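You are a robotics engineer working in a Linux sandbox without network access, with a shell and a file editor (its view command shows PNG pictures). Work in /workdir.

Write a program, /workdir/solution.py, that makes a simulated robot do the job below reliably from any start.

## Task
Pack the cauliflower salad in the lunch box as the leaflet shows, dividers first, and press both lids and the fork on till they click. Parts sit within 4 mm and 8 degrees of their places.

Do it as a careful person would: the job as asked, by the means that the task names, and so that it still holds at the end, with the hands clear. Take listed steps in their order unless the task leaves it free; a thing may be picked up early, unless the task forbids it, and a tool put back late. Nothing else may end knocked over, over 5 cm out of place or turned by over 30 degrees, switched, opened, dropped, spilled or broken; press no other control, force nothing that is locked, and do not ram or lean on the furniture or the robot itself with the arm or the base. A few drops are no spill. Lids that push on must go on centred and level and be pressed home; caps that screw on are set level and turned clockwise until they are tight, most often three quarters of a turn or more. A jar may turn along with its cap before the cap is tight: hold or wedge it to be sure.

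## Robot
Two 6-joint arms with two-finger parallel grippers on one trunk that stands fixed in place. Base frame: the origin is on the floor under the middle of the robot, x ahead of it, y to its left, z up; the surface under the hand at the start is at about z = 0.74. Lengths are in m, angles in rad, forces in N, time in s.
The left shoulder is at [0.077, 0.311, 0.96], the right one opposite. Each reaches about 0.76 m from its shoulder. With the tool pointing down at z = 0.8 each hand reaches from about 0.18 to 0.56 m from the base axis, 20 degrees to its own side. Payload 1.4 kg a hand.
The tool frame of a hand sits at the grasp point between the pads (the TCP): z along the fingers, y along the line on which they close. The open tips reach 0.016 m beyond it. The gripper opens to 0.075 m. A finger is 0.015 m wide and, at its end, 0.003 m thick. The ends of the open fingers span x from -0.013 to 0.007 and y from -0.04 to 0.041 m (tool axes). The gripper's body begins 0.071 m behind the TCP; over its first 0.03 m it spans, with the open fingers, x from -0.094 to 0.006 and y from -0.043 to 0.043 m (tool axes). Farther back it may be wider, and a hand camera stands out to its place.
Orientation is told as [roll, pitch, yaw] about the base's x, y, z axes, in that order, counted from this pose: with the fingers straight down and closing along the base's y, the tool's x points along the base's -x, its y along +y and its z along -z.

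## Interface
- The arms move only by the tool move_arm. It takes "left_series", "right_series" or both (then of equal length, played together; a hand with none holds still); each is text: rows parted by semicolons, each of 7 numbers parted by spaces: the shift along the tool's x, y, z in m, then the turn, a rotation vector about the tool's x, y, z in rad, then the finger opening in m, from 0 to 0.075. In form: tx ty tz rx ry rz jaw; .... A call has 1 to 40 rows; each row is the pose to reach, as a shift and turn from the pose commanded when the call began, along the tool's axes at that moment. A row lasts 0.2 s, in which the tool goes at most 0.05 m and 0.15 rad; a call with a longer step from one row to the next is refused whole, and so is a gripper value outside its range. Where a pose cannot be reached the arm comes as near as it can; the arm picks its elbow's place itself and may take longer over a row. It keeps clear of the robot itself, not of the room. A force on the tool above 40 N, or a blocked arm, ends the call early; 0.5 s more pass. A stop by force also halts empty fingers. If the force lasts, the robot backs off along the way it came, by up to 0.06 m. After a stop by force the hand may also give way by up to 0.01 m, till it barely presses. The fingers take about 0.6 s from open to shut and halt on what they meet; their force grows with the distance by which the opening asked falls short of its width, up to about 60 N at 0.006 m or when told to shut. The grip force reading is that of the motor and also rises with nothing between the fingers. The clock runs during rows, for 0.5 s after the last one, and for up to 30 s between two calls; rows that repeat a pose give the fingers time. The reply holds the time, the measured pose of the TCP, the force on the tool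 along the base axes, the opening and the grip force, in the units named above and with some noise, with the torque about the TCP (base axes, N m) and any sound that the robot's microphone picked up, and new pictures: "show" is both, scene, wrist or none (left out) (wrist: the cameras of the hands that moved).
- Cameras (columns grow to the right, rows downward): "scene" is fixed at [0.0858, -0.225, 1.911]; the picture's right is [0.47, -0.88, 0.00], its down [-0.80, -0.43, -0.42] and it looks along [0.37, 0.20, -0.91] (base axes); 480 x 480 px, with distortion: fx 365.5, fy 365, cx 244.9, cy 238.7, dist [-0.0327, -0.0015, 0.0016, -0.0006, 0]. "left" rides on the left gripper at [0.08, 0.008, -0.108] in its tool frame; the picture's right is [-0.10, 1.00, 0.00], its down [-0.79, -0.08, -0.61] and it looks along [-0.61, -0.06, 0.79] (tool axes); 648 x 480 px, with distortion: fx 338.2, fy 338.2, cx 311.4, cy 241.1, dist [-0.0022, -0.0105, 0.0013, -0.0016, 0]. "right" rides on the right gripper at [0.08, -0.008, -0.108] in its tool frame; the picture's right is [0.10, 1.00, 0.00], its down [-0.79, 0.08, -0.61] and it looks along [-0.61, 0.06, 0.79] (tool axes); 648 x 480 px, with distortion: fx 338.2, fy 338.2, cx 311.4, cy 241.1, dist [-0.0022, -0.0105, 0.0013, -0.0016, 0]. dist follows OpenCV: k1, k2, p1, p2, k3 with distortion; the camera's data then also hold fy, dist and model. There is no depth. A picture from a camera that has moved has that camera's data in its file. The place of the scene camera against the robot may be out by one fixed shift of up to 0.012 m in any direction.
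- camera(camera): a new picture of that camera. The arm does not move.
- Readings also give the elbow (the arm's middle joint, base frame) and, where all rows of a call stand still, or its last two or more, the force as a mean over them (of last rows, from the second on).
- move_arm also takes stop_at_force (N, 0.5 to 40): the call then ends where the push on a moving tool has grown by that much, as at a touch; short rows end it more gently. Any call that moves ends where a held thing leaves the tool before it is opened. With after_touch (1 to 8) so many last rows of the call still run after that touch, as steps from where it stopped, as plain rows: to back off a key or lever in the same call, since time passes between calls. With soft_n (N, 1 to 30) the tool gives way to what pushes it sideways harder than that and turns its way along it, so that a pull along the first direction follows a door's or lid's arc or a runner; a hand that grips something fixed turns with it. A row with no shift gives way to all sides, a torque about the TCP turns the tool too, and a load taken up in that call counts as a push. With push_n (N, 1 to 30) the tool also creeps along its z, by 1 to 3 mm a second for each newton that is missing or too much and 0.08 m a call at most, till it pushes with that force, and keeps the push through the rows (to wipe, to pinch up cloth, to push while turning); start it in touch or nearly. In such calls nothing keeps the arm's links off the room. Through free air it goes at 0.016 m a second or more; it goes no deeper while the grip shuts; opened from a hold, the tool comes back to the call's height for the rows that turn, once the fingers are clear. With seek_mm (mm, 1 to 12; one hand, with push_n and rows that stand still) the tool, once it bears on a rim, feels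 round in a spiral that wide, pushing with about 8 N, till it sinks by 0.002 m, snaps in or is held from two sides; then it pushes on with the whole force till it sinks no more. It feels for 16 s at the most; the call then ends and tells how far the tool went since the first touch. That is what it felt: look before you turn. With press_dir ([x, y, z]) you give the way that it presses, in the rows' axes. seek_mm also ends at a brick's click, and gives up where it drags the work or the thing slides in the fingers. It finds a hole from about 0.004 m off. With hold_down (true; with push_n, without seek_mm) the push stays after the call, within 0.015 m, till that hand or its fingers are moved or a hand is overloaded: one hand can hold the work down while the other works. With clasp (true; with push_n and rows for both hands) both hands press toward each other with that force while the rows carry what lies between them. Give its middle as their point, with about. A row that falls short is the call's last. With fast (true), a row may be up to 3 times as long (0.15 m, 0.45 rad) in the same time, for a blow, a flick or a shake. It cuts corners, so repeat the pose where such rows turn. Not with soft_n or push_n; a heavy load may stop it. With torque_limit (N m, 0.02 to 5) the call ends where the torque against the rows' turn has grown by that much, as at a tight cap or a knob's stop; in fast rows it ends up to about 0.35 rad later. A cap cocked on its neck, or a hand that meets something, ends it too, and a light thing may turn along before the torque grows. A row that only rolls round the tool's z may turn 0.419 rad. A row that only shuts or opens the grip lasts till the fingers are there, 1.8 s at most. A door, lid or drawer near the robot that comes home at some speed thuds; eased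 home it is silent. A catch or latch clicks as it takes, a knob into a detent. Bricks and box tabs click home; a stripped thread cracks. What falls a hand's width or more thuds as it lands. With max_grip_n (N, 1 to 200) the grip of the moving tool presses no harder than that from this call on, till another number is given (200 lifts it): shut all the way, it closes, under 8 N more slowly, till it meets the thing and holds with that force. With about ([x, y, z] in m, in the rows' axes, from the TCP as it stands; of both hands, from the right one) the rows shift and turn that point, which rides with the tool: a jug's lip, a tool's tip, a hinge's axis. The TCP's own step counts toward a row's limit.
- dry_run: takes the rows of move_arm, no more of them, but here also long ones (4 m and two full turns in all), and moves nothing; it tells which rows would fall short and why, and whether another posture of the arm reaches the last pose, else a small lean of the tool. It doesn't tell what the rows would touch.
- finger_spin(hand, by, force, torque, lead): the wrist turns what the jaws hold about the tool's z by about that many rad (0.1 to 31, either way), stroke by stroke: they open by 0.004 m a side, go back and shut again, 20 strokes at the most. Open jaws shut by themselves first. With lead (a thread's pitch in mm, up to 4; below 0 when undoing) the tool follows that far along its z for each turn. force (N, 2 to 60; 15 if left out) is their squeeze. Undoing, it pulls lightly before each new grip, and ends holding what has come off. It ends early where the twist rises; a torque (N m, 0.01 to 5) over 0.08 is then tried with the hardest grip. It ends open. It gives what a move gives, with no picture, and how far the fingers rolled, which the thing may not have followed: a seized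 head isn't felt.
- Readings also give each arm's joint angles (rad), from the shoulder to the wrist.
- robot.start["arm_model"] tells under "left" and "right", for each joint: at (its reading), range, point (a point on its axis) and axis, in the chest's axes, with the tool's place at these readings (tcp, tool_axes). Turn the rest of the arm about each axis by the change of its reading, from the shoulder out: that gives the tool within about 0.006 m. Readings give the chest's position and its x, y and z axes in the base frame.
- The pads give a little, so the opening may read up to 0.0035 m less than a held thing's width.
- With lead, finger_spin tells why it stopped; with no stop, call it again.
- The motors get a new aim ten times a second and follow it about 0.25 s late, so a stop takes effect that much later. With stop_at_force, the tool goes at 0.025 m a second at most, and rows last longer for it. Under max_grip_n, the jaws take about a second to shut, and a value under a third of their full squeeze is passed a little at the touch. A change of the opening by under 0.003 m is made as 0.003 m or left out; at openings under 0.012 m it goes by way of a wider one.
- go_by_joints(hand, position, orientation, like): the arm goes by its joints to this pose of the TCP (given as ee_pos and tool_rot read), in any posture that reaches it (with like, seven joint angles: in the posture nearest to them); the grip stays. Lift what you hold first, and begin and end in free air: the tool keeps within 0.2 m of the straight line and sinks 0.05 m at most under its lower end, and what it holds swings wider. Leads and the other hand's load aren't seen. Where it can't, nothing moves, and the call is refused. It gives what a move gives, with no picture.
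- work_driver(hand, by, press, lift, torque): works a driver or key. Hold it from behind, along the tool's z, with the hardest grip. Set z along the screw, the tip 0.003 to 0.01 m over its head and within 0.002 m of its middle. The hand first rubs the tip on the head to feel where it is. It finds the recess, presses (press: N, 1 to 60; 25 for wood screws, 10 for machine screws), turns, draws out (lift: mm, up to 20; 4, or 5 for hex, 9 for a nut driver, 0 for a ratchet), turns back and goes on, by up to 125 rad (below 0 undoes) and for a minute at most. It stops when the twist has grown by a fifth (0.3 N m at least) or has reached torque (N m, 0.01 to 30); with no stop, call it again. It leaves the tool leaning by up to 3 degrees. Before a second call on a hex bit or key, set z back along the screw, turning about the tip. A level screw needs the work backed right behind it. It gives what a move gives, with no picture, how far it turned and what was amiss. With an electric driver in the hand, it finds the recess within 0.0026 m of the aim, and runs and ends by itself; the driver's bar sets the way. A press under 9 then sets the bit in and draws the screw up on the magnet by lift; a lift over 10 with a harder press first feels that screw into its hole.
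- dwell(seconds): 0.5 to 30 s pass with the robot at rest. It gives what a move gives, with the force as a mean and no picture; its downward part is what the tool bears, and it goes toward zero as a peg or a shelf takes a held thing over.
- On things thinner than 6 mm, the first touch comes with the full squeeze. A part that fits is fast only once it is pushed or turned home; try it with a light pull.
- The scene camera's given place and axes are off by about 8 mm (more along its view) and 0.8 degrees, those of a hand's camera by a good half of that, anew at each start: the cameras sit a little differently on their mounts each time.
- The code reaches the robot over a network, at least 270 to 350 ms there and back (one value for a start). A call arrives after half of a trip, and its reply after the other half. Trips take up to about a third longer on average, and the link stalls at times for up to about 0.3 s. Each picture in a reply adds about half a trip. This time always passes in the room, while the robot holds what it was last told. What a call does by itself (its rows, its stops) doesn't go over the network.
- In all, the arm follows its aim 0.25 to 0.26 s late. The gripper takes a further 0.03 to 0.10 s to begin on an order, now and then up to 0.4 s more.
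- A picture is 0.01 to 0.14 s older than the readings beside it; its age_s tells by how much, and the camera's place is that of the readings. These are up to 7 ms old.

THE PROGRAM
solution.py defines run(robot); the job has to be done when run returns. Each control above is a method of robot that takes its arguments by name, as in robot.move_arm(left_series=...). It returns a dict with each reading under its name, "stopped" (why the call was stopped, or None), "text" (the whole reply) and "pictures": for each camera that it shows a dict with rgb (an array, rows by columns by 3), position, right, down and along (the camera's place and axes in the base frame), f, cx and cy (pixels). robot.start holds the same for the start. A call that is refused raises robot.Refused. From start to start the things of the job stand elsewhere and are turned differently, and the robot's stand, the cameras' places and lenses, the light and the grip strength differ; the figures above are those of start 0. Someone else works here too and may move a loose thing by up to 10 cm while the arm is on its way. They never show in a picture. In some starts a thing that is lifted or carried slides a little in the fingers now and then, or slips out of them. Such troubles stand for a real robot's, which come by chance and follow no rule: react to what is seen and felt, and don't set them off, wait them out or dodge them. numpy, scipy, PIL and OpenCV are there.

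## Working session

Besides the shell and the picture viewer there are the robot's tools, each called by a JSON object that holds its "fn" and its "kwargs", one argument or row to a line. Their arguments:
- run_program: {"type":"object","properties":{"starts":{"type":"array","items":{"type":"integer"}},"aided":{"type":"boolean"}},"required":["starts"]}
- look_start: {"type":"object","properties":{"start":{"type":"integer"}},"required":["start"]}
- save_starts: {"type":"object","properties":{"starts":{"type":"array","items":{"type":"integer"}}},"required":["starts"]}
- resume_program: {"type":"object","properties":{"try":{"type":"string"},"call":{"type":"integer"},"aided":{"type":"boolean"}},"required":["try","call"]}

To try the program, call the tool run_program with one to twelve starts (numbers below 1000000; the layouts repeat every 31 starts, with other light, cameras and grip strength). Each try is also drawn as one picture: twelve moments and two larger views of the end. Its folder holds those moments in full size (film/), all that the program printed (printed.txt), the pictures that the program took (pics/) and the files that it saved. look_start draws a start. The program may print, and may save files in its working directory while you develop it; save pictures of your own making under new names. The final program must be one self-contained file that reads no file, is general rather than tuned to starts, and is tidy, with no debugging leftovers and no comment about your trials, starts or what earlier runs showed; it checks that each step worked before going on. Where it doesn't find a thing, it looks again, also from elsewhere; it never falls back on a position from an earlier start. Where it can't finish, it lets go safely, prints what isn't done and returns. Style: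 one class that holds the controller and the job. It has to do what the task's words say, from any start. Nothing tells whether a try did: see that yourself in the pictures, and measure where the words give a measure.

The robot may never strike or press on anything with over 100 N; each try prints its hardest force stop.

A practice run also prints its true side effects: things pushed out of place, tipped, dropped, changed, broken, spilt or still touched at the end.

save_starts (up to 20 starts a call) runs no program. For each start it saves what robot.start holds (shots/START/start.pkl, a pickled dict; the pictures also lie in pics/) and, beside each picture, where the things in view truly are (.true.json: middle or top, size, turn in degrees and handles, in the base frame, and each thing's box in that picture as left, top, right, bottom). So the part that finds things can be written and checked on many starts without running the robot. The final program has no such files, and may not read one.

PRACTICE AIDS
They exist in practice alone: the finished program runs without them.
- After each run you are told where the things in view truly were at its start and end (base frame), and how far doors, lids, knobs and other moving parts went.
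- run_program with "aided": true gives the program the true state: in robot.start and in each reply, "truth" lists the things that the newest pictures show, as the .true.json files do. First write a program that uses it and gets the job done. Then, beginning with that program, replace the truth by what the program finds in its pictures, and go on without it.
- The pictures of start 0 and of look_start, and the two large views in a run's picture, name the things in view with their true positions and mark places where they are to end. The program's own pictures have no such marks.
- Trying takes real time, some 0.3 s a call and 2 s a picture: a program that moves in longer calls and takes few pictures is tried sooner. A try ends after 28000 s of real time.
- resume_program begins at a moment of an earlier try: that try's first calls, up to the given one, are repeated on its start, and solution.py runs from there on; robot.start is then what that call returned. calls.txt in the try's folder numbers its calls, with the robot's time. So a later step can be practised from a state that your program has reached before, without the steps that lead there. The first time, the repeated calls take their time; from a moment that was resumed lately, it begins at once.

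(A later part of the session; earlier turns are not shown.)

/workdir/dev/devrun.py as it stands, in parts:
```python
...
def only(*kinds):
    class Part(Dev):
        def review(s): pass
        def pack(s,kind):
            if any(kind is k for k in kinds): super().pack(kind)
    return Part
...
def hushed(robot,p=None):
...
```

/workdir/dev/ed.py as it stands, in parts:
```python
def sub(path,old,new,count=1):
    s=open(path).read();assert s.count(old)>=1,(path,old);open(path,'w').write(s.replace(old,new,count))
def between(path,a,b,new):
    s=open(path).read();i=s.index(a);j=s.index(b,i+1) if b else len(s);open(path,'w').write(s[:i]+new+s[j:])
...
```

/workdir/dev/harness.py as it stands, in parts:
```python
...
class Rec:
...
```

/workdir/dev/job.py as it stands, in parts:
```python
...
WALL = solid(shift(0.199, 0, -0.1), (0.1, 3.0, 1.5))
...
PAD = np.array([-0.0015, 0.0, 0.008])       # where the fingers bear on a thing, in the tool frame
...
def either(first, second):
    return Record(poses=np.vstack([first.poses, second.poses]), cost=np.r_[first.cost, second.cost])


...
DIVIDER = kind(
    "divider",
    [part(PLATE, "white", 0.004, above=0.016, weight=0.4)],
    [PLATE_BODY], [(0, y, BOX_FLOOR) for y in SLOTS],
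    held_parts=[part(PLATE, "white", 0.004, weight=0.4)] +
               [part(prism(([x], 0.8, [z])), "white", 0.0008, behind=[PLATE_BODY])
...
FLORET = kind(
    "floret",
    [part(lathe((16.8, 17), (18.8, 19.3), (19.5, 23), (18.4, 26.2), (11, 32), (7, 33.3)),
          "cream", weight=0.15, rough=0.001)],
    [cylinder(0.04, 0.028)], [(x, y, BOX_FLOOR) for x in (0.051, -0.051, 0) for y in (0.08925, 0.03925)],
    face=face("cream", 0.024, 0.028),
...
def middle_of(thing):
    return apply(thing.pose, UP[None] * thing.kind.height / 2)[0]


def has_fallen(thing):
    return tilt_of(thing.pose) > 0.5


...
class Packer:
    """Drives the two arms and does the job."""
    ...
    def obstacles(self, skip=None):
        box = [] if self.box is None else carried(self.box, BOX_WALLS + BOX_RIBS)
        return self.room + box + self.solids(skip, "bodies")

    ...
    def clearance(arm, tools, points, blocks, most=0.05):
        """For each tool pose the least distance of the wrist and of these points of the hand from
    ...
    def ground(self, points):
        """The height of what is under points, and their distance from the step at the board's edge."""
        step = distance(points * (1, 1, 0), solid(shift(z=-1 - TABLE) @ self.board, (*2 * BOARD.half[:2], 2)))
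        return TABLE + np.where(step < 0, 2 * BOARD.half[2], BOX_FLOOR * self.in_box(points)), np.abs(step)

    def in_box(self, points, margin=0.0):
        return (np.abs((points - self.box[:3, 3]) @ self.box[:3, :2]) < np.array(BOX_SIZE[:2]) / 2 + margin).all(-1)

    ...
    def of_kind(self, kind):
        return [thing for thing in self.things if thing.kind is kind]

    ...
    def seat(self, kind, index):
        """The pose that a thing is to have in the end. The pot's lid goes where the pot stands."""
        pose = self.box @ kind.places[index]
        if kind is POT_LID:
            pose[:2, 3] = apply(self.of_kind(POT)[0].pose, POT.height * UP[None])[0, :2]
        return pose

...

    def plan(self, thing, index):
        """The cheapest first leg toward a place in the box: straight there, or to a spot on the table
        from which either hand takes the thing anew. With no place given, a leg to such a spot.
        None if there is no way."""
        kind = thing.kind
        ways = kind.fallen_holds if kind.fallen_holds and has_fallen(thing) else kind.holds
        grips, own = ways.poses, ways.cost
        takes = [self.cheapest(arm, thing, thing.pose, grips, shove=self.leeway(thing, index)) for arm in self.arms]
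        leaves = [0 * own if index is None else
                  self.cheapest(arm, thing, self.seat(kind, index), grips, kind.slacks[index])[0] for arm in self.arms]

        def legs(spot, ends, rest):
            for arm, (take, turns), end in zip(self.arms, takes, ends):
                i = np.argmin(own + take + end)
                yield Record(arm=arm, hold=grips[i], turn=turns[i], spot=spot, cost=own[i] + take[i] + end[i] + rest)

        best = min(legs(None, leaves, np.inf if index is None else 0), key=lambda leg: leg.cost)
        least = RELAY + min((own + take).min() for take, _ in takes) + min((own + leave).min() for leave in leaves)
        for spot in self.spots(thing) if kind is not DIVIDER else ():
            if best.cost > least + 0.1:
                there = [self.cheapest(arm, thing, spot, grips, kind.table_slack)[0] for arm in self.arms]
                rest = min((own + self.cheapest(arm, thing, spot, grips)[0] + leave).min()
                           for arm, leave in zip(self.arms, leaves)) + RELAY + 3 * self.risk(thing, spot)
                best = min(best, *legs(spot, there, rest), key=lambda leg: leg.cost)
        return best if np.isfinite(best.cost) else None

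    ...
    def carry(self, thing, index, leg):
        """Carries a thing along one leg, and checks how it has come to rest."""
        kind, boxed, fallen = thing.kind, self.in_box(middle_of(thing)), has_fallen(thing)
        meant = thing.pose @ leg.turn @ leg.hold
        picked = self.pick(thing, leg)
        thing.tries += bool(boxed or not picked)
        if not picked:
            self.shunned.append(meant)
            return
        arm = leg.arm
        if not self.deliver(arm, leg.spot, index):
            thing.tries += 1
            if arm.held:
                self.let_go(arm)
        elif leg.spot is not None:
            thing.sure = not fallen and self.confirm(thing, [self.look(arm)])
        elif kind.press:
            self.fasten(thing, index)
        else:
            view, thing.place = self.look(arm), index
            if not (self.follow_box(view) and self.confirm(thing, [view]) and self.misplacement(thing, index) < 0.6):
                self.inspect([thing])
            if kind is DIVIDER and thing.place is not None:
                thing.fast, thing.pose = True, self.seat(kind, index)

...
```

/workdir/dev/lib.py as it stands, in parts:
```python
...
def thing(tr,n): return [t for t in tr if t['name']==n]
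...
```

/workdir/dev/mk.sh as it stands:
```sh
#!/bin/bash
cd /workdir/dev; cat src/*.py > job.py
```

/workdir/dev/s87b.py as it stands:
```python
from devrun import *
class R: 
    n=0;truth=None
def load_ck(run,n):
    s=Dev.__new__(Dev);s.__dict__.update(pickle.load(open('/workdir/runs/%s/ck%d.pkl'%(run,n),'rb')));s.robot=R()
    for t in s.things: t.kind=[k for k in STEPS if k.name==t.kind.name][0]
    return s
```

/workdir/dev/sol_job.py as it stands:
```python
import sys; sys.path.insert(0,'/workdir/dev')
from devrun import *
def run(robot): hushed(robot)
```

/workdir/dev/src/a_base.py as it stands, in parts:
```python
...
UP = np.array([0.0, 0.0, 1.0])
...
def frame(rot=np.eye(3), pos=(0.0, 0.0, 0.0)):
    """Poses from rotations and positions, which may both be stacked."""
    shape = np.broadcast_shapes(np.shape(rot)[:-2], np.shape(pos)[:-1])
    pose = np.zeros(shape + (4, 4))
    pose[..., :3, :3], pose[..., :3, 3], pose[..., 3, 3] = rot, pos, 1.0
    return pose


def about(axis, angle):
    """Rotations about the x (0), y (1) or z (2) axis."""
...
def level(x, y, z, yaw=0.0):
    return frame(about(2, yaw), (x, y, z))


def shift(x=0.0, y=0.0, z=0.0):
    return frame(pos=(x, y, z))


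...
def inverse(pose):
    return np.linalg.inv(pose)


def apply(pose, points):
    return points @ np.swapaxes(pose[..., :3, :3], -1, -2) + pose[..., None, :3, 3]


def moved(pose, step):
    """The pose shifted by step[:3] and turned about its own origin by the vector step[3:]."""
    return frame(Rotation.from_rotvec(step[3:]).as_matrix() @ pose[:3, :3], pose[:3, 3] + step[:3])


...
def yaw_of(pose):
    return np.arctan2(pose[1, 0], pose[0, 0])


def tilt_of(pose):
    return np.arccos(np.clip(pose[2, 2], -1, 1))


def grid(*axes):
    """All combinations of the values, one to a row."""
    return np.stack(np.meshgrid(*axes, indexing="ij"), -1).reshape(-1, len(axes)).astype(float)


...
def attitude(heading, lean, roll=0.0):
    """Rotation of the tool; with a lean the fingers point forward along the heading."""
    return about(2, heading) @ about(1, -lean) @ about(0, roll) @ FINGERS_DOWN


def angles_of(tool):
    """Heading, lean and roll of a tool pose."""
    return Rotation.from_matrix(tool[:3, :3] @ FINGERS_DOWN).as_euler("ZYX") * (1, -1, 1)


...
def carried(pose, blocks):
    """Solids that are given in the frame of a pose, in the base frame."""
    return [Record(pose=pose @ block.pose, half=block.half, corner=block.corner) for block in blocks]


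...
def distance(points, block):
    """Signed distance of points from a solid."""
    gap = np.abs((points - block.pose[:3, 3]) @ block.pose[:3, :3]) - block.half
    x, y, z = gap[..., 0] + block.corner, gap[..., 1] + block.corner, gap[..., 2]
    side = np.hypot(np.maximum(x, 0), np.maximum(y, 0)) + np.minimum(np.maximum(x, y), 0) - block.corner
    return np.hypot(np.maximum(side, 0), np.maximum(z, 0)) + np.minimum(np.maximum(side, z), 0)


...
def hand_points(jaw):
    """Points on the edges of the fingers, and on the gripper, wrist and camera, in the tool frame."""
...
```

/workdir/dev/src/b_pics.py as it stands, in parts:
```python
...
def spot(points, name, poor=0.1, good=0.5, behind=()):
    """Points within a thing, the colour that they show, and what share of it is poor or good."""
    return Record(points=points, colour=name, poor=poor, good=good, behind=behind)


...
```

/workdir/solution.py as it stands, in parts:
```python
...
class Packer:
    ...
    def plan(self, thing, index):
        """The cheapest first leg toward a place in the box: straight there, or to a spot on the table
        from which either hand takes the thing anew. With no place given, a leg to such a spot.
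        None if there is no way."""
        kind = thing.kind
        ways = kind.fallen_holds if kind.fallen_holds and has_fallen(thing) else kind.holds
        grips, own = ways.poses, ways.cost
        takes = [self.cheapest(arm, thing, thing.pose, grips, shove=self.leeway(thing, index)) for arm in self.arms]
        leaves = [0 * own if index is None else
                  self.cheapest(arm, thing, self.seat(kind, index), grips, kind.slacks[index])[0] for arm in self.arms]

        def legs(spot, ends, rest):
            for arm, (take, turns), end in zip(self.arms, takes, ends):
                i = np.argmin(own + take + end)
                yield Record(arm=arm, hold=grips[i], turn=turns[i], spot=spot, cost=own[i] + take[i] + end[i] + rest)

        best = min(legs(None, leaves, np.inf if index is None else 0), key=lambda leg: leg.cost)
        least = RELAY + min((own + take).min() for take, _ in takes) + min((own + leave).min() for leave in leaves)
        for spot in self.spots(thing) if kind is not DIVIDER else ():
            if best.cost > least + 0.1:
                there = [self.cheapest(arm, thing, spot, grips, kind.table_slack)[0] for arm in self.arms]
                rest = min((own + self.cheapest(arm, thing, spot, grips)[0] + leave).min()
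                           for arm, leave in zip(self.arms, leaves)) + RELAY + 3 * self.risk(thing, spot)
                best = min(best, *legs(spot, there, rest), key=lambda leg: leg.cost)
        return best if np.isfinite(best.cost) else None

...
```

```bash
cd /workdir/dev; cp -r src src_bak22; cat ed.py; cat > e_.py <<'E'
from ed import *
sub(F,'''    def plan(self, thing, index):
''','''    def grips(self, thing):
        """The ways to grip a thing as it lies. Food at the wall leaves the hand only a narrow range of leans
        between the wall and the board, and the fingertips may have to stop a little short."""
        kind = thing.kind
        ways = kind.fallen_holds if kind.fallen_holds and has_fallen(thing) else kind.holds
        if not kind.free or distance(middle_of(thing), *carried(self.board, [WALL])) > 0.04:
            return ways
        lean, short = grid(np.arange(0.74, 1.0, 0.02), (0.002, 0.004, 0.006, 0.008)).T
        aims = frame(attitude(yaw_of(self.board), lean), apply(thing.pose, 0.022 * UP[None]))
        poses = inverse(thing.pose) @ aims @ frame(pos=-PAD - np.outer(short, UP))
        return either(ways, Record(poses=poses, cost=np.where(np.abs(poses[:, 2, 1]) < 0.45, 1 + 600 * short, np.inf)))

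    def plan(self, thing, index):
''')
sub(F,'''        kind = thing.kind
        ways = kind.fallen_holds if kind.fallen_holds and has_fallen(thing) else kind.holds
        grips, own = ways.poses, ways.cost
''','''        kind, ways = thing.kind, self.grips(thing)
        grips, own = ways.poses, ways.cost
''')
sub(G,'''        """Carries a thing along one leg, and checks how it has come to rest."""
        kind, boxed, fallen = thing.kind, self.in_box(middle_of(thing)), has_fallen(thing)
''','''        """Carries a thing along one leg, and checks how it has come to rest. A floret from the board's
        edge may have leaned more than it seemed to."""
        kind, boxed = thing.kind, self.in_box(middle_of(thing))
        askew = has_fallen(thing) or kind is FLORET and self.ground(middle_of(thing))[1] < 0.025
''')
sub(G,"thing.sure = not fallen and self.confirm","thing.sure = not askew and self.confirm")
E
python e_.py; ./mk.sh; cat > s191.py <<'E'
from s135 import *
import time
rng=np.random.default_rng(0)
for run in ('060_start25','060_start29'):
    s=load_ck(run,79);s.say=lambda *a:0
    t=[t for t in s.things if getattr(t,'mine',False)][0]
    for i,o in enumerate([o for o in s.of_kind(FLORET) if o is not t]): o.pose=s.seat(FLORET,i);o.place=i
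    for i,o in enumerate(s.of_kind(DIVIDER)): o.pose=s.seat(DIVIDER,i);o.place=i
    print(run,'board',s.board[:3,3],dg(yaw_of(s.board)),'middle',middle_of(t),'axis',t.pose[:3,2])
    poses=[t.pose]
    if '29' in run: poses.append(frame(about(1,.506),(0.570,.304,.7444)))
    else: poses.append(frame(about(1,1.1),(0.681,.245,.756))@shift(z=-.0167))
    poses+=[moved(poses[k%2],rng.normal(size=6)*(.002,.002,.002,.08,.08,.08))@level(0,0,0,rng.random()) for k in range(6)]
    for pose in poses:
        t.pose=pose
        t0=time.time();leg=Packer.plan(s,t,5)
        if leg:
            tool=t.pose@leg.turn@leg.hold;head=apply(inverse(leg.hold),.022*UP[None])[0]
            print('  tilt',dg(tilt_of(t.pose)),'cost %.1f'%leg.cost,leg.arm.side,'att',dg(angles_of(tool)),'head',mm(head),'free',mm(s.clearance(leg.arm,tool[None],hand_points(.044),s.obstacles(t),.02)),None if leg.spot is None else leg.spot[:3,3],'%.1fs'%(time.time()-t0))
        else: print('  tilt',dg(tilt_of(t.pose)),None,middle_of(t))
E
OMP_NUM_THREADS=1 python s191.py
```

```text
def sub(path,old,new,count=1):
    s=open(path).read();assert s.count(old)>=1,(path,old);open(path,'w').write(s.replace(old,new,count))
def between(path,a,b,new):
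    s=open(path).read();i=s.index(a);j=s.index(b,i+1) if b else len(s);open(path,'w').write(s[:i]+new+s[j:])
A,B,C,D,E,F,G=['/workdir/dev/src/'+n+'.py' for n in('a_base','b_pics','c_things','d_ctrl','e_find','f_plan','g_job')]
060_start25 board [0.5481 0.3082 0.74  ] 0.1 middle [0.6775 0.2471 0.7565] axis [0.9263 0.0613 0.3718]
  tilt 68.2 None [0.6775 0.2471 0.7565]
  tilt 63.0 None [0.681 0.245 0.756]
  tilt 65.7 None [0.6775 0.2472 0.7584]
  tilt 63.0 None [0.6827 0.2412 0.7535]
  tilt 70.2 None [0.6751 0.2471 0.7549]
  tilt 63.7 None [0.6837 0.2422 0.7565]
  tilt 67.5 None [0.6765 0.2483 0.7546]
  tilt 70.1 None [0.6824 0.2417 0.7538]
060_start29 board [0.4482 0.3567 0.74  ] -0.1 middle [0.5766 0.3037 0.7561] axis [ 0. -0.  1.]
  tilt 0.0 cost 5.7 left att [-0.1, 48.1, 0.0] head [-1.5, 0.0, 10.0] free [4.4] [ 0.3472 -0.16    0.74  ] 5.2s
  tilt 29.0 None [0.5781 0.304  0.759 ]
  tilt 6.8 cost 12.2 left att [-0.1, 47.0, -0.0] head [-1.5, 0.0, 16.0] free [1.4] [ 0.3472 -0.16    0.74  ] 7.2s
  tilt 32.0 None [0.5814 0.3039 0.7561]
  tilt 3.6 cost 4.7 left att [3.1, 46.5, -4.5] head [-3.0, 0.0, 9.5] free [1.8] [ 0.2872 -0.18    0.74  ] 7.0s
  tilt 35.6 None [0.5786 0.3033 0.7574]
  tilt 8.8 cost 14.3 left att [-0.1, 45.8, -0.0] head [-1.5, -0.0, 16.0] free [0.9] [ 0.3472 -0.16    0.74  ] 9.1s
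  tilt 26.1 cost 26.6 left att [-0.1, 49.3, 0.0] head [-1.5, -0.0, 16.0] free [6.3] [ 0.3472 -0.16    0.74  ] 7.5s
```

```bash
cd /workdir/dev; cat > e_.py <<'E'
from ed import *
sub(F,'''            return ways
        lean, short''','''            return ways
        # The thing is round, so its frame can be spun till the usual grips shut along the wall as these do.
        usual, along = ways.poses[0, :2, 1], self.board[:3, 1] @ thing.pose[:3, :2]
        thing.pose = thing.pose @ level(0, 0, 0, np.arctan2(*along[::-1]) - np.arctan2(*usual[::-1]))
        lean, short''')
E
python e_.py; ./mk.sh; OMP_NUM_THREADS=1 python s191.py
```

```text
060_start25 board [0.5481 0.3082 0.74  ] 0.1 middle [0.6775 0.2471 0.7565] axis [0.9263 0.0613 0.3718]
  tilt 68.2 cost 24.4 left att [0.1, 48.1, -0.0] head [-1.5, 0.0, 12.0] free [0.2] [0.5271 0.22   0.748 ] 7.8s
  tilt 63.0 cost 24.7 left att [0.1, 49.3, 0.0] head [-1.5, 0.0, 14.0] free [0.7] [ 0.4271 -0.22    0.74  ] 7.5s
  tilt 65.7 cost 22.4 left att [0.1, 49.3, 0.0] head [-1.5, 0.0, 10.0] free [1.1] [0.4671 0.3    0.748 ] 7.9s
  tilt 63.0 cost 26.0 left att [0.1, 49.3, 0.0] head [-1.5, -0.0, 16.0] free [0.6] [ 0.4271 -0.22    0.74  ] 7.6s
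  tilt 70.2 cost 24.5 left att [0.1, 47.0, 0.0] head [-1.5, 0.0, 14.0] free [1.8] [0.5271 0.22   0.748 ] 7.8s
  tilt 63.7 cost 25.7 left att [0.1, 50.4, 0.0] head [-1.5, 0.0, 14.0] free [-0.2] [ 0.4271 -0.22    0.74  ] 8.4s
  tilt 67.5 cost 23.4 left att [0.1, 48.1, 0.0] head [-1.5, 0.0, 12.0] free [1.3] [0.5271 0.22   0.748 ] 7.8s
  tilt 70.1 cost 29.9 left att [0.1, 49.3, -0.0] head [-1.5, 0.0, 16.0] free [0.6] [0.5271 0.22   0.748 ] 7.5s
060_start29 board [0.4482 0.3567 0.74  ] -0.1 middle [0.5766 0.3037 0.7561] axis [ 0. -0.  1.]
  tilt 0.0 cost 5.7 left att [-0.1, 48.1, -0.0] head [-1.5, 0.0, 10.0] free [4.4] [ 0.3472 -0.16    0.74  ] 8.8s
  tilt 29.0 cost 20.2 left att [-0.1, 49.3, -0.0] head [-1.5, 0.0, 10.0] free [2.6] [0.4072 0.2    0.74  ] 11.0s
  tilt 6.8 cost 12.2 left att [-0.1, 47.0, -0.0] head [-1.5, 0.0, 16.0] free [1.4] [ 0.3472 -0.16    0.74  ] 8.3s
  tilt 32.0 cost 22.8 left att [-0.1, 49.3, -0.0] head [-1.5, 0.0, 12.0] free [0.5] [0.4072 0.2    0.74  ] 11.3s
  tilt 3.6 cost 4.7 left att [3.0, 46.5, -4.5] head [-3.0, 0.0, 9.5] free [1.8] [ 0.2872 -0.18    0.74  ] 9.4s
  tilt 35.6 cost 20.9 left att [-0.1, 49.3, 0.0] head [-1.5, 0.0, 10.0] free [1.6] [0.4072 0.2    0.74  ] 12.1s
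  tilt 8.8 cost 13.8 left att [-0.1, 48.1, -0.0] head [-1.5, -0.0, 12.0] free [2.6] None 8.1s
  tilt 26.1 None [0.5792 0.3036 0.7634]
```

```bash
cd /workdir/dev; cat > e_.py <<'E'
from ed import *
between(F,'    def grips(self, thing):','    def plan(self','''    def at_wall(self, thing):
        return distance(middle_of(thing), *carried(self.board, [WALL])) < 0.035

    def grips(self, thing):
        """The ways to grip a thing as it lies. Food at the wall leaves the hand only a narrow range of leans
        between the wall and the board, and the fingertips may have to stop a little short."""
        kind = thing.kind
        lying = kind.fallen_holds or kind.holds
        ways = lying if has_fallen(thing) else kind.holds
        if not kind.free or not self.at_wall(thing):
            return ways
        # The thing is round, so its frame can be spun till the usual grips shut along the wall as these do.
        usual, along = lying.poses[0, :2, 1], self.board[:3, 1] @ thing.pose[:3, :2]
        thing.pose = thing.pose @ level(0, 0, 0, np.arctan2(*along[::-1]) - np.arctan2(*usual[::-1]))
        lean, short = grid(np.arange(0.74, 1.0, 0.02), (0.002, 0.004, 0.006, 0.008)).T
        aims = frame(attitude(yaw_of(self.board), lean), apply(thing.pose, 0.022 * UP[None]))
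        poses = inverse(thing.pose) @ aims @ frame(pos=-PAD - np.outer(short, UP))
        return either(ways, Record(poses=poses, cost=np.where(np.abs(poses[:, 2, 1]) < 0.45, 1 + 600 * short, np.inf)))

''')
sub(F,'''        from which either hand takes the thing anew. With no place given, a leg to such a spot.
        None if there is no way."""
        kind, ways = thing.kind, self.grips(thing)
''','''        from which either hand takes the thing anew. It is always to a spot if no place is given, and
        for a floret at the wall, which may lean more than it seems to. None if there is no way."""
        kind, ways = thing.kind, self.grips(thing)
        relay = index is None or kind is FLORET and self.at_wall(thing)
''')
sub(F,"legs(None, leaves, np.inf if index is None else 0)","legs(None, leaves, np.inf if relay else 0)")
sub(G,'''        """Carries a thing along one leg, and checks how it has come to rest. A floret from the board's
        edge may have leaned more than it seemed to."""
''','''        """Carries a thing along one leg, and checks how it has come to rest."""
''')
sub(G,"kind is FLORET and self.ground(middle_of(thing))[1] < 0.025","kind is FLORET and self.at_wall(thing)")
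E
python e_.py; ./mk.sh; OMP_NUM_THREADS=1 python s191.py | tail -9
cat > sol_far.py <<'E'
import sys; sys.path.insert(0,'/workdir/dev')
from devrun import *
def run(robot): hushed(robot,only(FLORET)(Rec(robot)))
E
cp sol_job.py ../solution.py
```

```text
060_start29 board [0.4482 0.3567 0.74  ] -0.1 middle [0.5766 0.3037 0.7561] axis [ 0. -0.  1.]
  tilt 0.0 cost 5.7 left att [-0.1, 48.1, -0.0] head [-1.5, 0.0, 10.0] free [4.4] [ 0.3472 -0.16    0.74  ] 8.3s
  tilt 29.0 cost 20.2 left att [-0.1, 49.3, -0.0] head [-1.5, 0.0, 10.0] free [2.6] [0.4072 0.2    0.74  ] 8.7s
  tilt 6.8 cost 12.2 left att [-0.1, 47.0, -0.0] head [-1.5, -0.0, 16.0] free [1.4] [ 0.3472 -0.16    0.74  ] 6.4s
  tilt 32.0 cost 22.8 left att [-0.1, 49.3, -0.0] head [-1.5, 0.0, 12.0] free [0.5] [0.4072 0.2    0.74  ] 6.9s
  tilt 3.6 cost 4.7 left att [3.0, 46.5, -4.5] head [-3.0, 0.0, 9.5] free [1.8] [ 0.2872 -0.18    0.74  ] 6.4s
  tilt 35.6 cost 20.9 left att [-0.1, 49.3, 0.0] head [-1.5, 0.0, 10.0] free [1.6] [0.4072 0.2    0.74  ] 8.8s
  tilt 8.8 cost 14.3 left att [-0.1, 45.8, -0.0] head [-1.5, 0.0, 16.0] free [0.9] [ 0.3472 -0.16    0.74  ] 6.9s
  tilt 26.1 cost 19.6 left att [-0.1, 50.4, 0.0] head [-1.5, -0.0, 10.0] free [4.0] [0.2472 0.24   0.74  ] 6.3s
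```

```bash
cd /workdir/dev; grep -n "at_wall" job.py; cat > sol_far.py <<'E'
import sys; sys.path.insert(0,'/workdir/dev')
from devrun import *
def run(robot): hushed(robot,only(DIVIDER,FLORET)(Rec(robot)))
E
cp sol_far.py ../solution.py
```

```text
1599:    def at_wall(self, thing):
1608:        if not kind.free or not self.at_wall(thing):
1623:        relay = index is None or kind is FLORET and self.at_wall(thing)
2031:        askew = has_fallen(thing) or kind is FLORET and self.at_wall(thing)
```

{"fn": "run_program", "kwargs": {
  "starts": [25,29,56,60,87,91],
  "aided": true
}}

```text
start 25: the program ran to its end; ended at 1248 s after 485 calls; force stops 0; side effects: none; picture: runs/061_start25/film.png
truly, at the start (base frame, m): lunch box middle [0.497, -0.033, 0.765], turned -95.0 degrees; divider middle [0.362, -0.254, 0.767], turned -104.0 degrees; divider middle [0.405, -0.264, 0.767], turned -104.0 degrees; raw floret middle [0.337, 0.463, 0.757], turned -131.0 degrees; raw floret middle [0.681, 0.245, 0.756], turned 103.0 degrees; raw floret middle [0.623, 0.471, 0.757], turned -18.0 degrees; raw floret middle [0.454, 0.287, 0.765], turned -1.0 degrees; raw floret middle [0.548, 0.307, 0.765], turned 98.0 degrees; raw floret middle [0.627, 0.39, 0.765], turned -135.0 degrees; cucumber chunk middle [0.406, 0.363, 0.752], turned -62.0 degrees; cucumber chunk middle [0.443, 0.211, 0.76], turned 41.0 degrees; cucumber chunk middle [0.481, 0.137, 0.752], turned -109.0 degrees; sweet corn cup middle [0.358, 0.204, 0.759], turned -136.0 degrees; dressing pot middle [0.325, 0.294, 0.758], turned -105.0 degrees; dressing pot lid middle [0.412, 0.474, 0.746], turned -8.0 degrees; lunch box lid middle [0.564, -0.389, 0.754], turned 94.0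 degrees
truly, at the end (base frame, m): lunch box middle [0.495, -0.03, 0.765], turned -94.0 degrees; divider middle [0.492, -0.075, 0.766], turned 176.0 degrees; divider middle [0.496, -0.018, 0.766], turned 176.0 degrees; raw floret middle [0.501, 0.059, 0.761], turned 134.0 degrees; raw floret middle [0.497, 0.008, 0.761], turned -87.0 degrees; raw floret middle [0.448, 0.012, 0.761], turned -128.0 degrees; raw floret middle [0.552, 0.055, 0.761], turned -7.0 degrees; raw floret middle [0.55, 0.005, 0.761], turned 126.0 degrees; raw floret middle [0.451, 0.061, 0.761], turned 73.0 degrees; cucumber chunk middle [0.406, 0.363, 0.752], turned -62.0 degrees; cucumber chunk middle [0.443, 0.211, 0.76], turned 41.0 degrees; cucumber chunk middle [0.481, 0.137, 0.752], turned -109.0 degrees; sweet corn cup middle [0.358, 0.204, 0.759], turned -136.0 degrees; dressing pot middle [0.325, 0.294, 0.758], turned -105.0 degrees; dressing pot lid middle [0.412, 0.474, 0.746], turned -8.0 degrees; lunch box lid middle [0.564, -0.389, 0.754], turned 94.0 degrees
{'PICK FAILED': 1, 'SURVEY': 1, 'STUDY': 8}
484 DONE floret
Not done: cucumber chunk, corn cup, dressing pot, dressing pot lid, lunch box lid, fork
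485 END 925 97

start 29: the program ran to its end; ended at 1093 s after 424 calls; force stops 0; side effects: none; picture: runs/061_start29/film.png
truly, at the start (base frame, m): lunch box middle [0.394, 0.036, 0.765], turned -90.0 degrees; divider middle [0.278, -0.219, 0.767], turned -95.0 degrees; divider middle [0.322, -0.223, 0.767], turned -95.0 degrees; raw floret middle [0.257, 0.405, 0.757], turned -15.0 degrees; raw floret middle [0.402, 0.346, 0.765], turned 83.0 degrees; raw floret middle [0.524, 0.433, 0.765], turned 4.0 degrees; raw floret middle [0.435, 0.276, 0.765], turned 136.0 degrees; raw floret middle [0.277, 0.255, 0.757], turned 77.0 degrees; raw floret middle [0.578, 0.304, 0.759], turned 172.0 degrees; cucumber chunk middle [0.538, 0.531, 0.752], turned -60.0 degrees; cucumber chunk middle [0.284, 0.489, 0.752], turned 52.0 degrees; cucumber chunk middle [0.359, 0.275, 0.76], turned -41.0 degrees; sweet corn cup middle [0.238, 0.146, 0.759], turned -174.0 degrees; dressing pot middle [0.343, 0.205, 0.758], turned -1.0 degrees; dressing pot lid middle [0.37, 0.527, 0.746], turned -137.0 degrees; lunch box lid middle [0.466, -0.339, 0.754], turned -83.0 degrees
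truly, at the end (base frame, m): lunch box middle [0.391, 0.038, 0.765], turned -90.0 degrees; divider middle [0.391, -0.008, 0.766], turned -180.0 degrees; divider middle [0.391, 0.049, 0.766], turned -180.0 degrees; raw floret middle [0.39, 0.128, 0.761], turned -179.0 degrees; raw floret middle [0.341, 0.127, 0.761], turned 38.0 degrees; raw floret middle [0.39, 0.077, 0.761], turned -71.0 degrees; raw floret middle [0.442, 0.128, 0.761], turned -59.0 degrees; raw floret middle [0.441, 0.077, 0.761], turned -73.0 degrees; raw floret middle [0.341, 0.077, 0.761], turned 150.0 degrees; cucumber chunk middle [0.538, 0.531, 0.752], turned -60.0 degrees; cucumber chunk middle [0.284, 0.489, 0.752], turned 52.0 degrees; cucumber chunk middle [0.359, 0.275, 0.76], turned -41.0 degrees; sweet corn cup middle [0.251, 0.072, 0.759], turned -172.0 degrees; dressing pot middle [0.349, 0.204, 0.758], turned 0.0 degrees; dressing pot lid middle [0.37, 0.527, 0.746], turned -137.0 degrees; lunch box lid middle [0.466, -0.339, 0.754], turned -83.0 degrees
{'SURVEY': 1, 'STUDY': 6}
423 DONE floret
Not done: cucumber chunk, corn cup, dressing pot, dressing pot lid, lunch box lid, fork
424 END 880 113

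start 56: the program ran to its end; ended at 1396 s after 566 calls; force stops 0; side effects: none; picture: runs/061_start56/film.png
truly, at the start (base frame, m): lunch box middle [0.497, -0.033, 0.765], turned -95.0 degrees; divider middle [0.362, -0.254, 0.767], turned -104.0 degrees; divider middle [0.405, -0.264, 0.767], turned -104.0 degrees; raw floret middle [0.337, 0.463, 0.757], turned -131.0 degrees; raw floret middle [0.681, 0.245, 0.756], turned 103.0 degrees; raw floret middle [0.623, 0.471, 0.757], turned -18.0 degrees; raw floret middle [0.454, 0.287, 0.765], turned -1.0 degrees; raw floret middle [0.548, 0.307, 0.765], turned 98.0 degrees; raw floret middle [0.627, 0.39, 0.765], turned -135.0 degrees; cucumber chunk middle [0.406, 0.363, 0.752], turned -62.0 degrees; cucumber chunk middle [0.443, 0.211, 0.76], turned 41.0 degrees; cucumber chunk middle [0.481, 0.137, 0.752], turned -109.0 degrees; sweet corn cup middle [0.358, 0.204, 0.759], turned -136.0 degrees; dressing pot middle [0.325, 0.294, 0.758], turned -105.0 degrees; dressing pot lid middle [0.412, 0.474, 0.746], turned -8.0 degrees; lunch box lid middle [0.564, -0.389, 0.754], turned 94.0 degrees
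truly, at the end (base frame, m): lunch box middle [0.496, -0.036, 0.765], turned -95.0 degrees; divider middle [0.492, -0.082, 0.766], turned 175.0 degrees; divider middle [0.497, -0.026, 0.766], turned 175.0 degrees; raw floret middle [0.452, 0.009, 0.761], turned -136.0 degrees; raw floret middle [0.682, 0.233, 0.755], turned 111.0 degrees; raw floret middle [0.504, 0.05, 0.761], turned -128.0 degrees; raw floret middle [0.55, -0.001, 0.761], turned 42.0 degrees; raw floret middle [0.553, 0.047, 0.761], turned 3.0 degrees; raw floret middle [0.455, 0.06, 0.761], turned 83.0 degrees; cucumber chunk middle [0.406, 0.363, 0.752], turned -62.0 degrees; cucumber chunk middle [0.443, 0.211, 0.76], turned 41.0 degrees; sweet corn cup middle [0.358, 0.204, 0.759], turned -136.0 degrees; dressing pot middle [0.325, 0.294, 0.758], turned -105.0 degrees; dressing pot lid middle [0.412, 0.474, 0.746], turned -8.0 degrees; lunch box lid middle [0.564, -0.389, 0.754], turned 94.0 degrees; divider rack middle [0.385, -0.259, 0.748], turned -104.0 degrees
{'PICK FAILED': 2, 'NO PLAN': 30, 'SURVEY': 1, 'STUDY': 33}
Stopped: a floret is not in its place
Not done: floret, cucumber chunk, corn cup, dressing pot, dressing pot lid, lunch box lid, fork
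566 END 1092 194

start 60: the program ran to its end; ended at 1085 s after 390 calls; force stops 0; side effects: none; picture: runs/061_start60/film.png
truly, at the start (base frame, m): lunch box middle [0.394, 0.036, 0.765], turned -90.0 degrees; divider middle [0.278, -0.219, 0.767], turned -95.0 degrees; divider middle [0.322, -0.223, 0.767], turned -95.0 degrees; raw floret middle [0.257, 0.405, 0.757], turned -15.0 degrees; raw floret middle [0.402, 0.346, 0.765], turned 83.0 degrees; raw floret middle [0.524, 0.433, 0.765], turned 4.0 degrees; raw floret middle [0.435, 0.276, 0.765], turned 136.0 degrees; raw floret middle [0.277, 0.255, 0.757], turned 77.0 degrees; raw floret middle [0.578, 0.305, 0.759], turned 172.0 degrees; cucumber chunk middle [0.538, 0.531, 0.752], turned -60.0 degrees; cucumber chunk middle [0.283, 0.489, 0.752], turned 52.0 degrees; cucumber chunk middle [0.359, 0.275, 0.76], turned -41.0 degrees; sweet corn cup middle [0.238, 0.146, 0.759], turned -174.0 degrees; dressing pot middle [0.343, 0.205, 0.758], turned -1.0 degrees; dressing pot lid middle [0.37, 0.527, 0.746], turned -137.0 degrees; lunch box lid middle [0.466, -0.339, 0.754], turned -83.0 degrees
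truly, at the end (base frame, m): lunch box middle [0.392, 0.036, 0.765], turned -89.0 degrees; divider middle [0.393, -0.01, 0.766], turned -179.0 degrees; divider middle [0.393, 0.047, 0.766], turned -179.0 degrees; raw floret middle [0.392, 0.125, 0.761], turned -178.0 degrees; raw floret middle [0.34, 0.125, 0.761], turned 38.0 degrees; raw floret middle [0.392, 0.075, 0.761], turned -54.0 degrees; raw floret middle [0.443, 0.126, 0.761], turned -60.0 degrees; raw floret middle [0.442, 0.075, 0.761], turned -74.0 degrees; raw floret middle [0.34, 0.074, 0.761], turned 55.0 degrees; cucumber chunk middle [0.538, 0.531, 0.752], turned -60.0 degrees; cucumber chunk middle [0.283, 0.489, 0.752], turned 52.0 degrees; cucumber chunk middle [0.359, 0.275, 0.76], turned -41.0 degrees; sweet corn cup middle [0.236, 0.145, 0.759], turned -174.0 degrees; dressing pot middle [0.343, 0.205, 0.758], turned -1.0 degrees; dressing pot lid middle [0.37, 0.527, 0.746], turned -137.0 degrees; lunch box lid middle [0.466, -0.339, 0.754], turned -83.0 degrees
{'SURVEY': 1, 'STUDY': 4}
389 DONE floret
Not done: cucumber chunk, corn cup, dressing pot, dressing pot lid, lunch box lid, fork
390 END 856 106

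start 87: the program ran to its end; ended at 1251 s after 465 calls; force stops 0; side effects: none; picture: runs/061_start87/film.png
truly, at the start (base frame, m): lunch box middle [0.497, -0.033, 0.765], turned -95.0 degrees; divider middle [0.362, -0.254, 0.767], turned -104.0 degrees; divider middle [0.405, -0.264, 0.767], turned -104.0 degrees; raw floret middle [0.337, 0.463, 0.757], turned -131.0 degrees; raw floret middle [0.681, 0.245, 0.756], turned 103.0 degrees; raw floret middle [0.623, 0.471, 0.757], turned -18.0 degrees; raw floret middle [0.454, 0.287, 0.765], turned -1.0 degrees; raw floret middle [0.548, 0.307, 0.765], turned 98.0 degrees; raw floret middle [0.627, 0.39, 0.765], turned -135.0 degrees; cucumber chunk middle [0.406, 0.363, 0.752], turned -62.0 degrees; cucumber chunk middle [0.443, 0.211, 0.76], turned 41.0 degrees; cucumber chunk middle [0.481, 0.137, 0.752], turned -109.0 degrees; sweet corn cup middle [0.358, 0.204, 0.759], turned -136.0 degrees; dressing pot middle [0.325, 0.294, 0.758], turned -105.0 degrees; dressing pot lid middle [0.412, 0.474, 0.746], turned -8.0 degrees; lunch box lid middle [0.564, -0.389, 0.754], turned 94.0 degrees
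truly, at the end (base frame, m): lunch box middle [0.499, -0.035, 0.765], turned -96.0 degrees; divider middle [0.493, -0.081, 0.766], turned 174.0 degrees; divider middle [0.499, -0.024, 0.766], turned 174.0 degrees; raw floret middle [0.503, 0.002, 0.761], turned 14.0 degrees; raw floret middle [0.555, -0.004, 0.761], turned 37.0 degrees; raw floret middle [0.507, 0.052, 0.761], turned -113.0 degrees; raw floret middle [0.558, 0.048, 0.761], turned 8.0 degrees; raw floret middle [0.458, 0.059, 0.761], turned 47.0 degrees; raw floret middle [0.453, 0.01, 0.761], turned 162.0 degrees; cucumber chunk middle [0.406, 0.363, 0.752], turned -62.0 degrees; cucumber chunk middle [0.443, 0.211, 0.76], turned 41.0 degrees; cucumber chunk middle [0.533, 0.122, 0.752], turned -108.0 degrees; sweet corn cup middle [0.358, 0.204, 0.759], turned -136.0 degrees; dressing pot middle [0.325, 0.294, 0.758], turned -105.0 degrees; dressing pot lid middle [0.412, 0.474, 0.746], turned -8.0 degrees; lunch box lid middle [0.564, -0.389, 0.754], turned 94.0 degrees
{'PICK FAILED': 1, 'SURVEY': 2, 'STUDY': 4}
464 DONE floret
Not done: cucumber chunk, corn cup, dressing pot, dressing pot lid, lunch box lid, fork
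465 END 974 167

start 91: the program ran to its end; ended at 2070 s after 717 calls; force stops 0; side effects: none; picture: runs/061_start91/film.png
truly, at the start (base frame, m): lunch box middle [0.394, 0.036, 0.765], turned -90.0 degrees; divider middle [0.278, -0.219, 0.767], turned -95.0 degrees; divider middle [0.322, -0.223, 0.767], turned -95.0 degrees; raw floret middle [0.257, 0.405, 0.757], turned -15.0 degrees; raw floret middle [0.402, 0.346, 0.765], turned 83.0 degrees; raw floret middle [0.524, 0.433, 0.765], turned 4.0 degrees; raw floret middle [0.435, 0.276, 0.765], turned 136.0 degrees; raw floret middle [0.277, 0.255, 0.757], turned 77.0 degrees; raw floret middle [0.578, 0.304, 0.759], turned 172.0 degrees; cucumber chunk middle [0.538, 0.531, 0.752], turned -60.0 degrees; cucumber chunk middle [0.284, 0.489, 0.752], turned 52.0 degrees; cucumber chunk middle [0.359, 0.275, 0.76], turned -41.0 degrees; sweet corn cup middle [0.238, 0.146, 0.759], turned -174.0 degrees; dressing pot middle [0.343, 0.205, 0.758], turned -1.0 degrees; dressing pot lid middle [0.37, 0.527, 0.746], turned -137.0 degrees; lunch box lid middle [0.466, -0.339, 0.754], turned -83.0 degrees
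truly, at the end (base frame, m): lunch box middle [0.391, 0.035, 0.765], turned -90.0 degrees; divider middle [0.391, -0.011, 0.766], turned -180.0 degrees; divider middle [0.391, 0.046, 0.766], turned -180.0 degrees; raw floret middle [0.391, 0.124, 0.761], turned -172.0 degrees; raw floret middle [0.34, 0.124, 0.761], turned 38.0 degrees; raw floret middle [0.338, 0.075, 0.761], turned -176.0 degrees; raw floret middle [0.441, 0.124, 0.761], turned -58.0 degrees; raw floret middle [0.44, 0.074, 0.761], turned -74.0 degrees; raw floret middle [0.39, 0.074, 0.761], turned -172.0 degrees; cucumber chunk middle [0.538, 0.531, 0.752], turned -60.0 degrees; cucumber chunk middle [0.284, 0.489, 0.752], turned 52.0 degrees; cucumber chunk middle [0.359, 0.275, 0.76], turned -41.0 degrees; sweet corn cup middle [0.238, 0.146, 0.759], turned -174.0 degrees; dressing pot middle [0.343, 0.205, 0.758], turned -1.0 degrees; dressing pot lid middle [0.37, 0.527, 0.746], turned -137.0 degrees; lunch box lid middle [0.466, -0.339, 0.754], turned -83.0 degrees
{'PUT FAILED': 2, 'SURVEY': 3, 'left the tool': 2, 'thud': 1, 'STUDY': 20}
716 DONE floret
Not done: cucumber chunk, corn cup, dressing pot, dressing pot lid, lunch box lid, fork
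717 END 1598 304
```

```bash
cd /workdir/runs; for s in 25 56 87; do echo == $s; awk '/PICK floret \[0.6[5-9]/{f=1} f' 061_start$s/dev.txt | head -34 | cut -c1-170; done
```

```text
== 25
183 PICK floret [0.662 0.246] left cost26.9 [0.53 0.22]
185   confirm floret 1 sc0.86 seen1.00 d [-0.0, 0.2, -0.0] e[-3.4, 2.4, -0.3] t69/63
194   down [0.5, -0.2, -0.2] [1.0, 0.3, 0.0] att [0.0, 48.0, -0.0] F [-8.0, 1.0, 2.0]
198   grip sc0.44 seen0.79 w 37.1 d [0.2, -0.0, 0.1] [0.0, 0.0, -0.0] e[-2.4, 3.6, -0.9] t63/57
205   down [-1.6, -0.0, -1.0] [0.0, 0.2, -0.3] att [-21.0, 53.0, 3.0] F [-2.0, 0.0, 3.0]
207 STUDY floret [0.528 0.22 ]
213   admit [('floret', 0.66), ('floret', 0.66), ('floret', 0.17), ('floret', 0.19)] [('floret', 'e[-1.0, -0.2, 0.6] t67/63')]
213   studied [0.05, 0.02, 0.0, 0.1] e[-22.5, 8.0, 0.7] t0/63
213 STUDY floret [0.534 0.212]
219   admit [('floret', 0.62), ('floret', 0.62), ('floret', 0.34), ('floret', 0.2), ('floret', 0.21)] []
219   admit [] []
219   studied [0.02, 0.02] e[-1.2, 0.4, 0.0] t68/63
219 PICK floret [0.533 0.213] left cost19.2 [0.53 0.22]
221   confirm floret 1 sc0.75 seen1.00 d [-0.4, -0.1, 0.1] e[-1.5, 0.2, 0.2] t68/63
230   down [0.8, -0.2, 2.2] [-0.1, -0.2, 0.1] att [-2.0, 23.0, 1.0] F [0.0, -0.0, 3.0]
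234   grip sc0.59 seen0.85 w 38.7 d [0.6, -0.0, 0.6] [-0.0, 0.1, 0.0] e[-1.1, 2.2, -0.9] t63/58
242   down [-0.1, 0.2, -0.4] [-0.1, 0.3, -0.3] att [-105.0, 29.0, -0.0] F [-8.0, -0.0, 1.0]
244 STUDY floret [0.528 0.22 ]
250   admit [('floret', 0.64), ('floret', 0.71), ('floret', 0.17), ('floret', 0.24), ('floret', 0.19)] [('floret', 'e[-0.3, 1.2, -0.1] t63/63')]
250   studied [0.06, 0.1, 0.07, 0.05, 0.11, 0.18, 0.08, 0.04, 0.11, 0.19, 0.14] e[5.5, 22.0, 0.7] t0/63
250 STUDY floret [0.523 0.214]
256   studied [0.31, 0.75, 0.19, 0.54, 0.69, 0.37, 0.18, 0.23, 0.21, 0.24, 0.37, 0.58] e[0.1, 1.4, -0.2] t62/63
256 PICK floret [0.524 0.214] left cost3.8 direct
258   confirm floret 1 sc0.79 seen1.00 d [-0.3, -0.9, 0.1] e[-0.3, 0.5, -0.2] t62/63
268   down [-0.9, -0.4, 1.1] [-0.0, 0.2, -0.1] att [-19.0, 10.0, 39.0] F [-0.0, -1.0, 2.0]
271   PICK FAILED w 45.6
271 STUDY floret [0.524 0.213]
277   studied [0.31, 0.77, 0.2, 0.56, 0.7, 0.37, 0.18, 0.23, 0.21, 0.25, 0.37, 0.59] e[0.3, 1.0, -0.3] t62/63
277 PICK floret [0.547 0.308] left cost3.0 direct
279   confirm floret 1 sc0.93 seen1.00 d [-0.3, 0.4, -0.0] e[-1.5, 1.2, -1.4] t0/0
291   down [-1.7, -0.2, -1.1] [-1.3, 0.8, 0.1] att [60.0, -7.0, -11.0] F [-5.0, -1.0, 1.0]
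295   grip sc0.75 seen0.83 w 38.6 d [0.3, -0.0, 0.2] [-0.0, -0.0, -0.0] e[-0.7, 0.4, -1.6] t0/1
304   down [0.2, 0.2, -1.9] [-0.1, 0.1, -0.2] att [84.0, -10.0, -11.0] F [-1.0, 0.0, 2.0]
304   let go est[0.2, 0.2, -0.4] t0 F [-1.0, 0.0, 2.0]
== 56
177 PICK floret [0.666 0.242] left cost5.4 [0.33 0.1 ]
180   confirm floret 1 sc0.68 seen1.00 d [-1.9, 0.7, -0.3] e[-17.2, -2.3, 7.9] t0/63
188   down [0.1, -0.3, 0.2] [0.1, 0.3, 0.1] att [-0.0, 45.0, 0.0] F [-2.0, 0.0, 2.0]
191   PICK FAILED w 53.6
191 STUDY floret [0.664 0.243]
197   admit [('floret', 0.66), ('floret', 0.3)] [('floret', 'e[-3.9, -0.3, 0.6] t67/66')]
197   studied [0.01, 0.0, 0.01, 0.0] e[-18.2, 9.7, 8.9] t0/66
197 STUDY floret [0.663 0.233]
203   studied [0.6, 0.71, 0.1, 0.5, 0.69, 0.23, 0.17, 0.3, 0.37, 0.27, 0.23, 0.45] e[-3.8, -0.5, -0.7] t68/66
203 PICK floret [0.453 0.287] left cost2.6 direct
205   confirm floret 1 sc0.92 seen1.00 d [0.3, 1.1, 0.0] e[-0.7, 1.3, -0.5] t0/0
215   down [-0.5, -0.4, 0.2] [-0.1, -0.3, -0.0] att [-0.0, 15.0, 11.0] F [0.0, -1.0, 3.0]
218   PICK FAILED w 52.8
218 STUDY floret [0.453 0.288]
224   admit [('floret', 0.77), ('floret', 0.52), ('floret', 0.46), ('floret', 0.56), ('cucumb', 0.17), ('cucumb', 0.2)] [('floret', 'e[0.9, 0.6, -1.0] t0/0')]
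224   studied [0.03, 0.02, 0.01, 0.01] e[-47.7, -80.7, -0.5] t0/0
224 PICK floret [0.546 0.306] left cost2.6 direct
226   confirm floret 1 sc0.87 seen1.00 d [0.5, 0.9, 0.0] e[-2.0, 0.4, -0.5] t0/0
233   down [-0.5, -0.2, 1.3] [2.0, -0.4, -0.2] att [0.0, 15.0, 11.0] F [-0.0, 0.0, 2.0]
237   grip sc0.65 seen0.75 w 37.7 d [0.5, -0.0, 0.2] [-0.0, -0.1, -0.0] e[0.6, 1.1, 1.7] t0/3
251   down [-0.4, 0.4, 0.7] [-0.2, 0.3, 0.1] att [-95.0, 15.0, 12.0] F [2.0, -0.0, 2.0]
253   let go est[-0.0, 0.1, 2.4] t0 F [-3.0, 2.0, 1.0]
256   confirm floret 1 sc0.88 seen0.71 d [-1.5, -0.8, 0.0] est[-1.4, -0.9, 0.0] t0 TRUE[-0.7, -2.3, 0.3] t0
256 PICK floret [0.502 0.37 ] left cost3.1 direct
259   confirm floret 1 sc0.91 seen1.00 d [-1.8, -0.3, -0.1] e[-0.9, 0.3, -1.0] t0/0
269   down [1.0, 0.5, 0.4] [-1.1, -0.5, 0.2] att [45.0, -7.0, -11.0] F [-2.0, -1.0, 2.0]
273   grip sc0.75 seen0.70 w 36.7 d [0.3, 0.0, 0.3] [0.0, -0.0, 0.0] e[0.0, -0.8, -0.6] t0/1
283   down [0.1, 0.3, 0.4] [0.1, 0.3, -0.1] att [85.0, -8.0, -11.0] F [2.0, -0.0, 1.0]
283   let go est[0.0, 0.3, 1.9] t0 F [2.0, -0.0, 1.0]
286   confirm floret 1 sc0.96 seen1.00 d [-0.4, 0.3, 0.0] est[-0.5, 0.2, 0.0] t0 TRUE[-0.5, -0.3, 0.3] t0
286 PICK floret [0.625 0.39 ] left cost3.0 direct
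288   confirm floret 1 sc0.78 seen0.97 d [0.0, -0.6, 0.0] e[-2.1, -0.6, -0.6] t0/0
296   down [-0.6, -0.1, -1.9] [-1.7, 0.0, -0.5] att [45.0, 22.0, -11.0] F [-11.0, -2.0, 1.0]
301   grip sc0.69 seen0.64 w 36.7 d [0.6, -0.0, 0.2] [-0.0, -0.1, 0.0] e[-0.5, 1.8, 0.2] t0/2
== 87
257 PICK floret [0.677 0.245] left cost8.4 [0.33 0.1 ]
259   confirm floret 1 sc0.74 seen1.00 d [1.0, 1.7, 0.1] e[-2.8, 1.9, 0.4] t0/63
267   down [0.9, 0.3, -0.0] [0.3, -0.2, 0.5] att [-0.0, 48.0, -0.0] F [-6.0, 0.0, 3.0]
271   grip sc0.50 seen0.72 w 36.3 d [-0.6, -0.0, -0.6] [0.0, -0.1, -0.0] e[-0.3, 3.6, 1.8] t0/63
280   down [2.0, -2.1, 1.4] [-0.2, -0.8, -0.6] att [-60.0, 48.0, 0.0] F [-1.0, 0.0, 5.0]
282 STUDY floret [0.328 0.1  ]
288   admit [('floret', 0.61), ('floret', 0.37)] []
288   admit [] []
288   studied [0.0, 0.01] e[-0.3, 3.1, 0.9] t65/63
288 PICK floret [0.322 0.112] left cost5.5 direct
290   confirm floret 1 sc0.78 seen1.00 d [-0.4, 0.2, -0.0] e[-0.7, 3.3, 0.8] t65/63
300   down [-1.0, 1.5, -0.3] [0.2, 0.8, 0.7] att [-88.0, -27.0, -6.0] F [-2.0, 2.0, 2.0]
304   grip sc0.60 seen0.66 w 33.9 d [-0.0, 0.0, -0.1] [0.0, -0.0, -0.0] e[1.7, 2.7, -2.6] t0/5
314   down [0.2, 0.4, -0.9] [0.5, 0.3, 0.9] att [-96.0, 31.0, 26.0] F [-1.0, 1.0, 2.0]
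314   let go est[0.2, 0.5, 0.6] t0 F [-1.0, 1.0, 2.0]
317   confirm floret 1 sc0.76 seen1.00 d [-1.8, -1.8, 0.1] est[-1.6, -1.9, 0.1] t0 TRUE[-2.1, -2.7, 0.3] t0
317 INSPECT 1
324   confirm floret 3 sc0.93 seen0.81 d [-0.5, -0.2, -0.1] est[-2.1, -2.2, 0.0] t0 TRUE[-2.2, -2.6, 0.3] t0
324 PICK floret [ 0.547 -0.002] left cost3.5 direct
327   confirm floret 1 sc0.96 seen0.76 d [0.0, -0.2, -0.0] est[-2.1, -2.4, -0.0] t0 TRUE[-2.1, -2.7, 0.3] t0
334   down [-1.9, 0.3, 0.5] [0.1, -0.1, 0.1] att [70.0, 15.0, -26.0] F [-6.0, 5.0, 1.0]
337   PICK FAILED w 45.2
337 STUDY floret [ 0.548 -0.002]
344   studied [0.76, 0.49, 0.46, 0.25, 0.27, 0.45, 0.46, 0.22, 0.29] est[1.3, -2.4, 0.1] t0 TRUE[1.4, -2.5, 0.3] t0
344 PICK floret [0.548 0.307] left cost3.2 direct
347   confirm floret 1 sc0.83 seen1.00 d [-0.6, 0.9, -0.0] e[-0.6, 1.2, -1.4] t0/0
356   down [0.7, 0.3, 1.9] [-1.1, -0.3, 0.3] att [-45.0, 22.0, -11.0] F [8.0, 2.0, -1.0]
360   grip sc0.77 seen0.75 w 39.4 d [0.1, -0.0, -0.1] [0.0, -0.0, 0.0] e[-0.4, 1.3, -1.7] t0/1
371   down [0.1, -0.0, 0.4] [0.4, 0.1, 0.2] att [-96.0, 24.0, -12.0] F [-6.0, 2.0, 1.0]
371   let go est[0.1, 0.1, 1.9] t0 F [-6.0, 2.0, 1.0]
374   confirm floret 1 sc0.95 seen0.65 d [0.3, -0.1, 0.0] est[0.3, -0.1, 0.0] t0 TRUE[0.9, 0.2, 0.3] t0
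374 PICK floret [0.628 0.391] left cost3.3 direct
377   confirm floret 1 sc0.87 seen1.00 d [-1.1, 0.4, 0.1] e[-0.4, 1.0, -0.6] t0/0
387   down [-0.2, -0.1, -1.2] [-0.9, -0.5, -0.3] att [60.0, 22.0, -11.0] F [-1.0, -0.0, 2.0]
```

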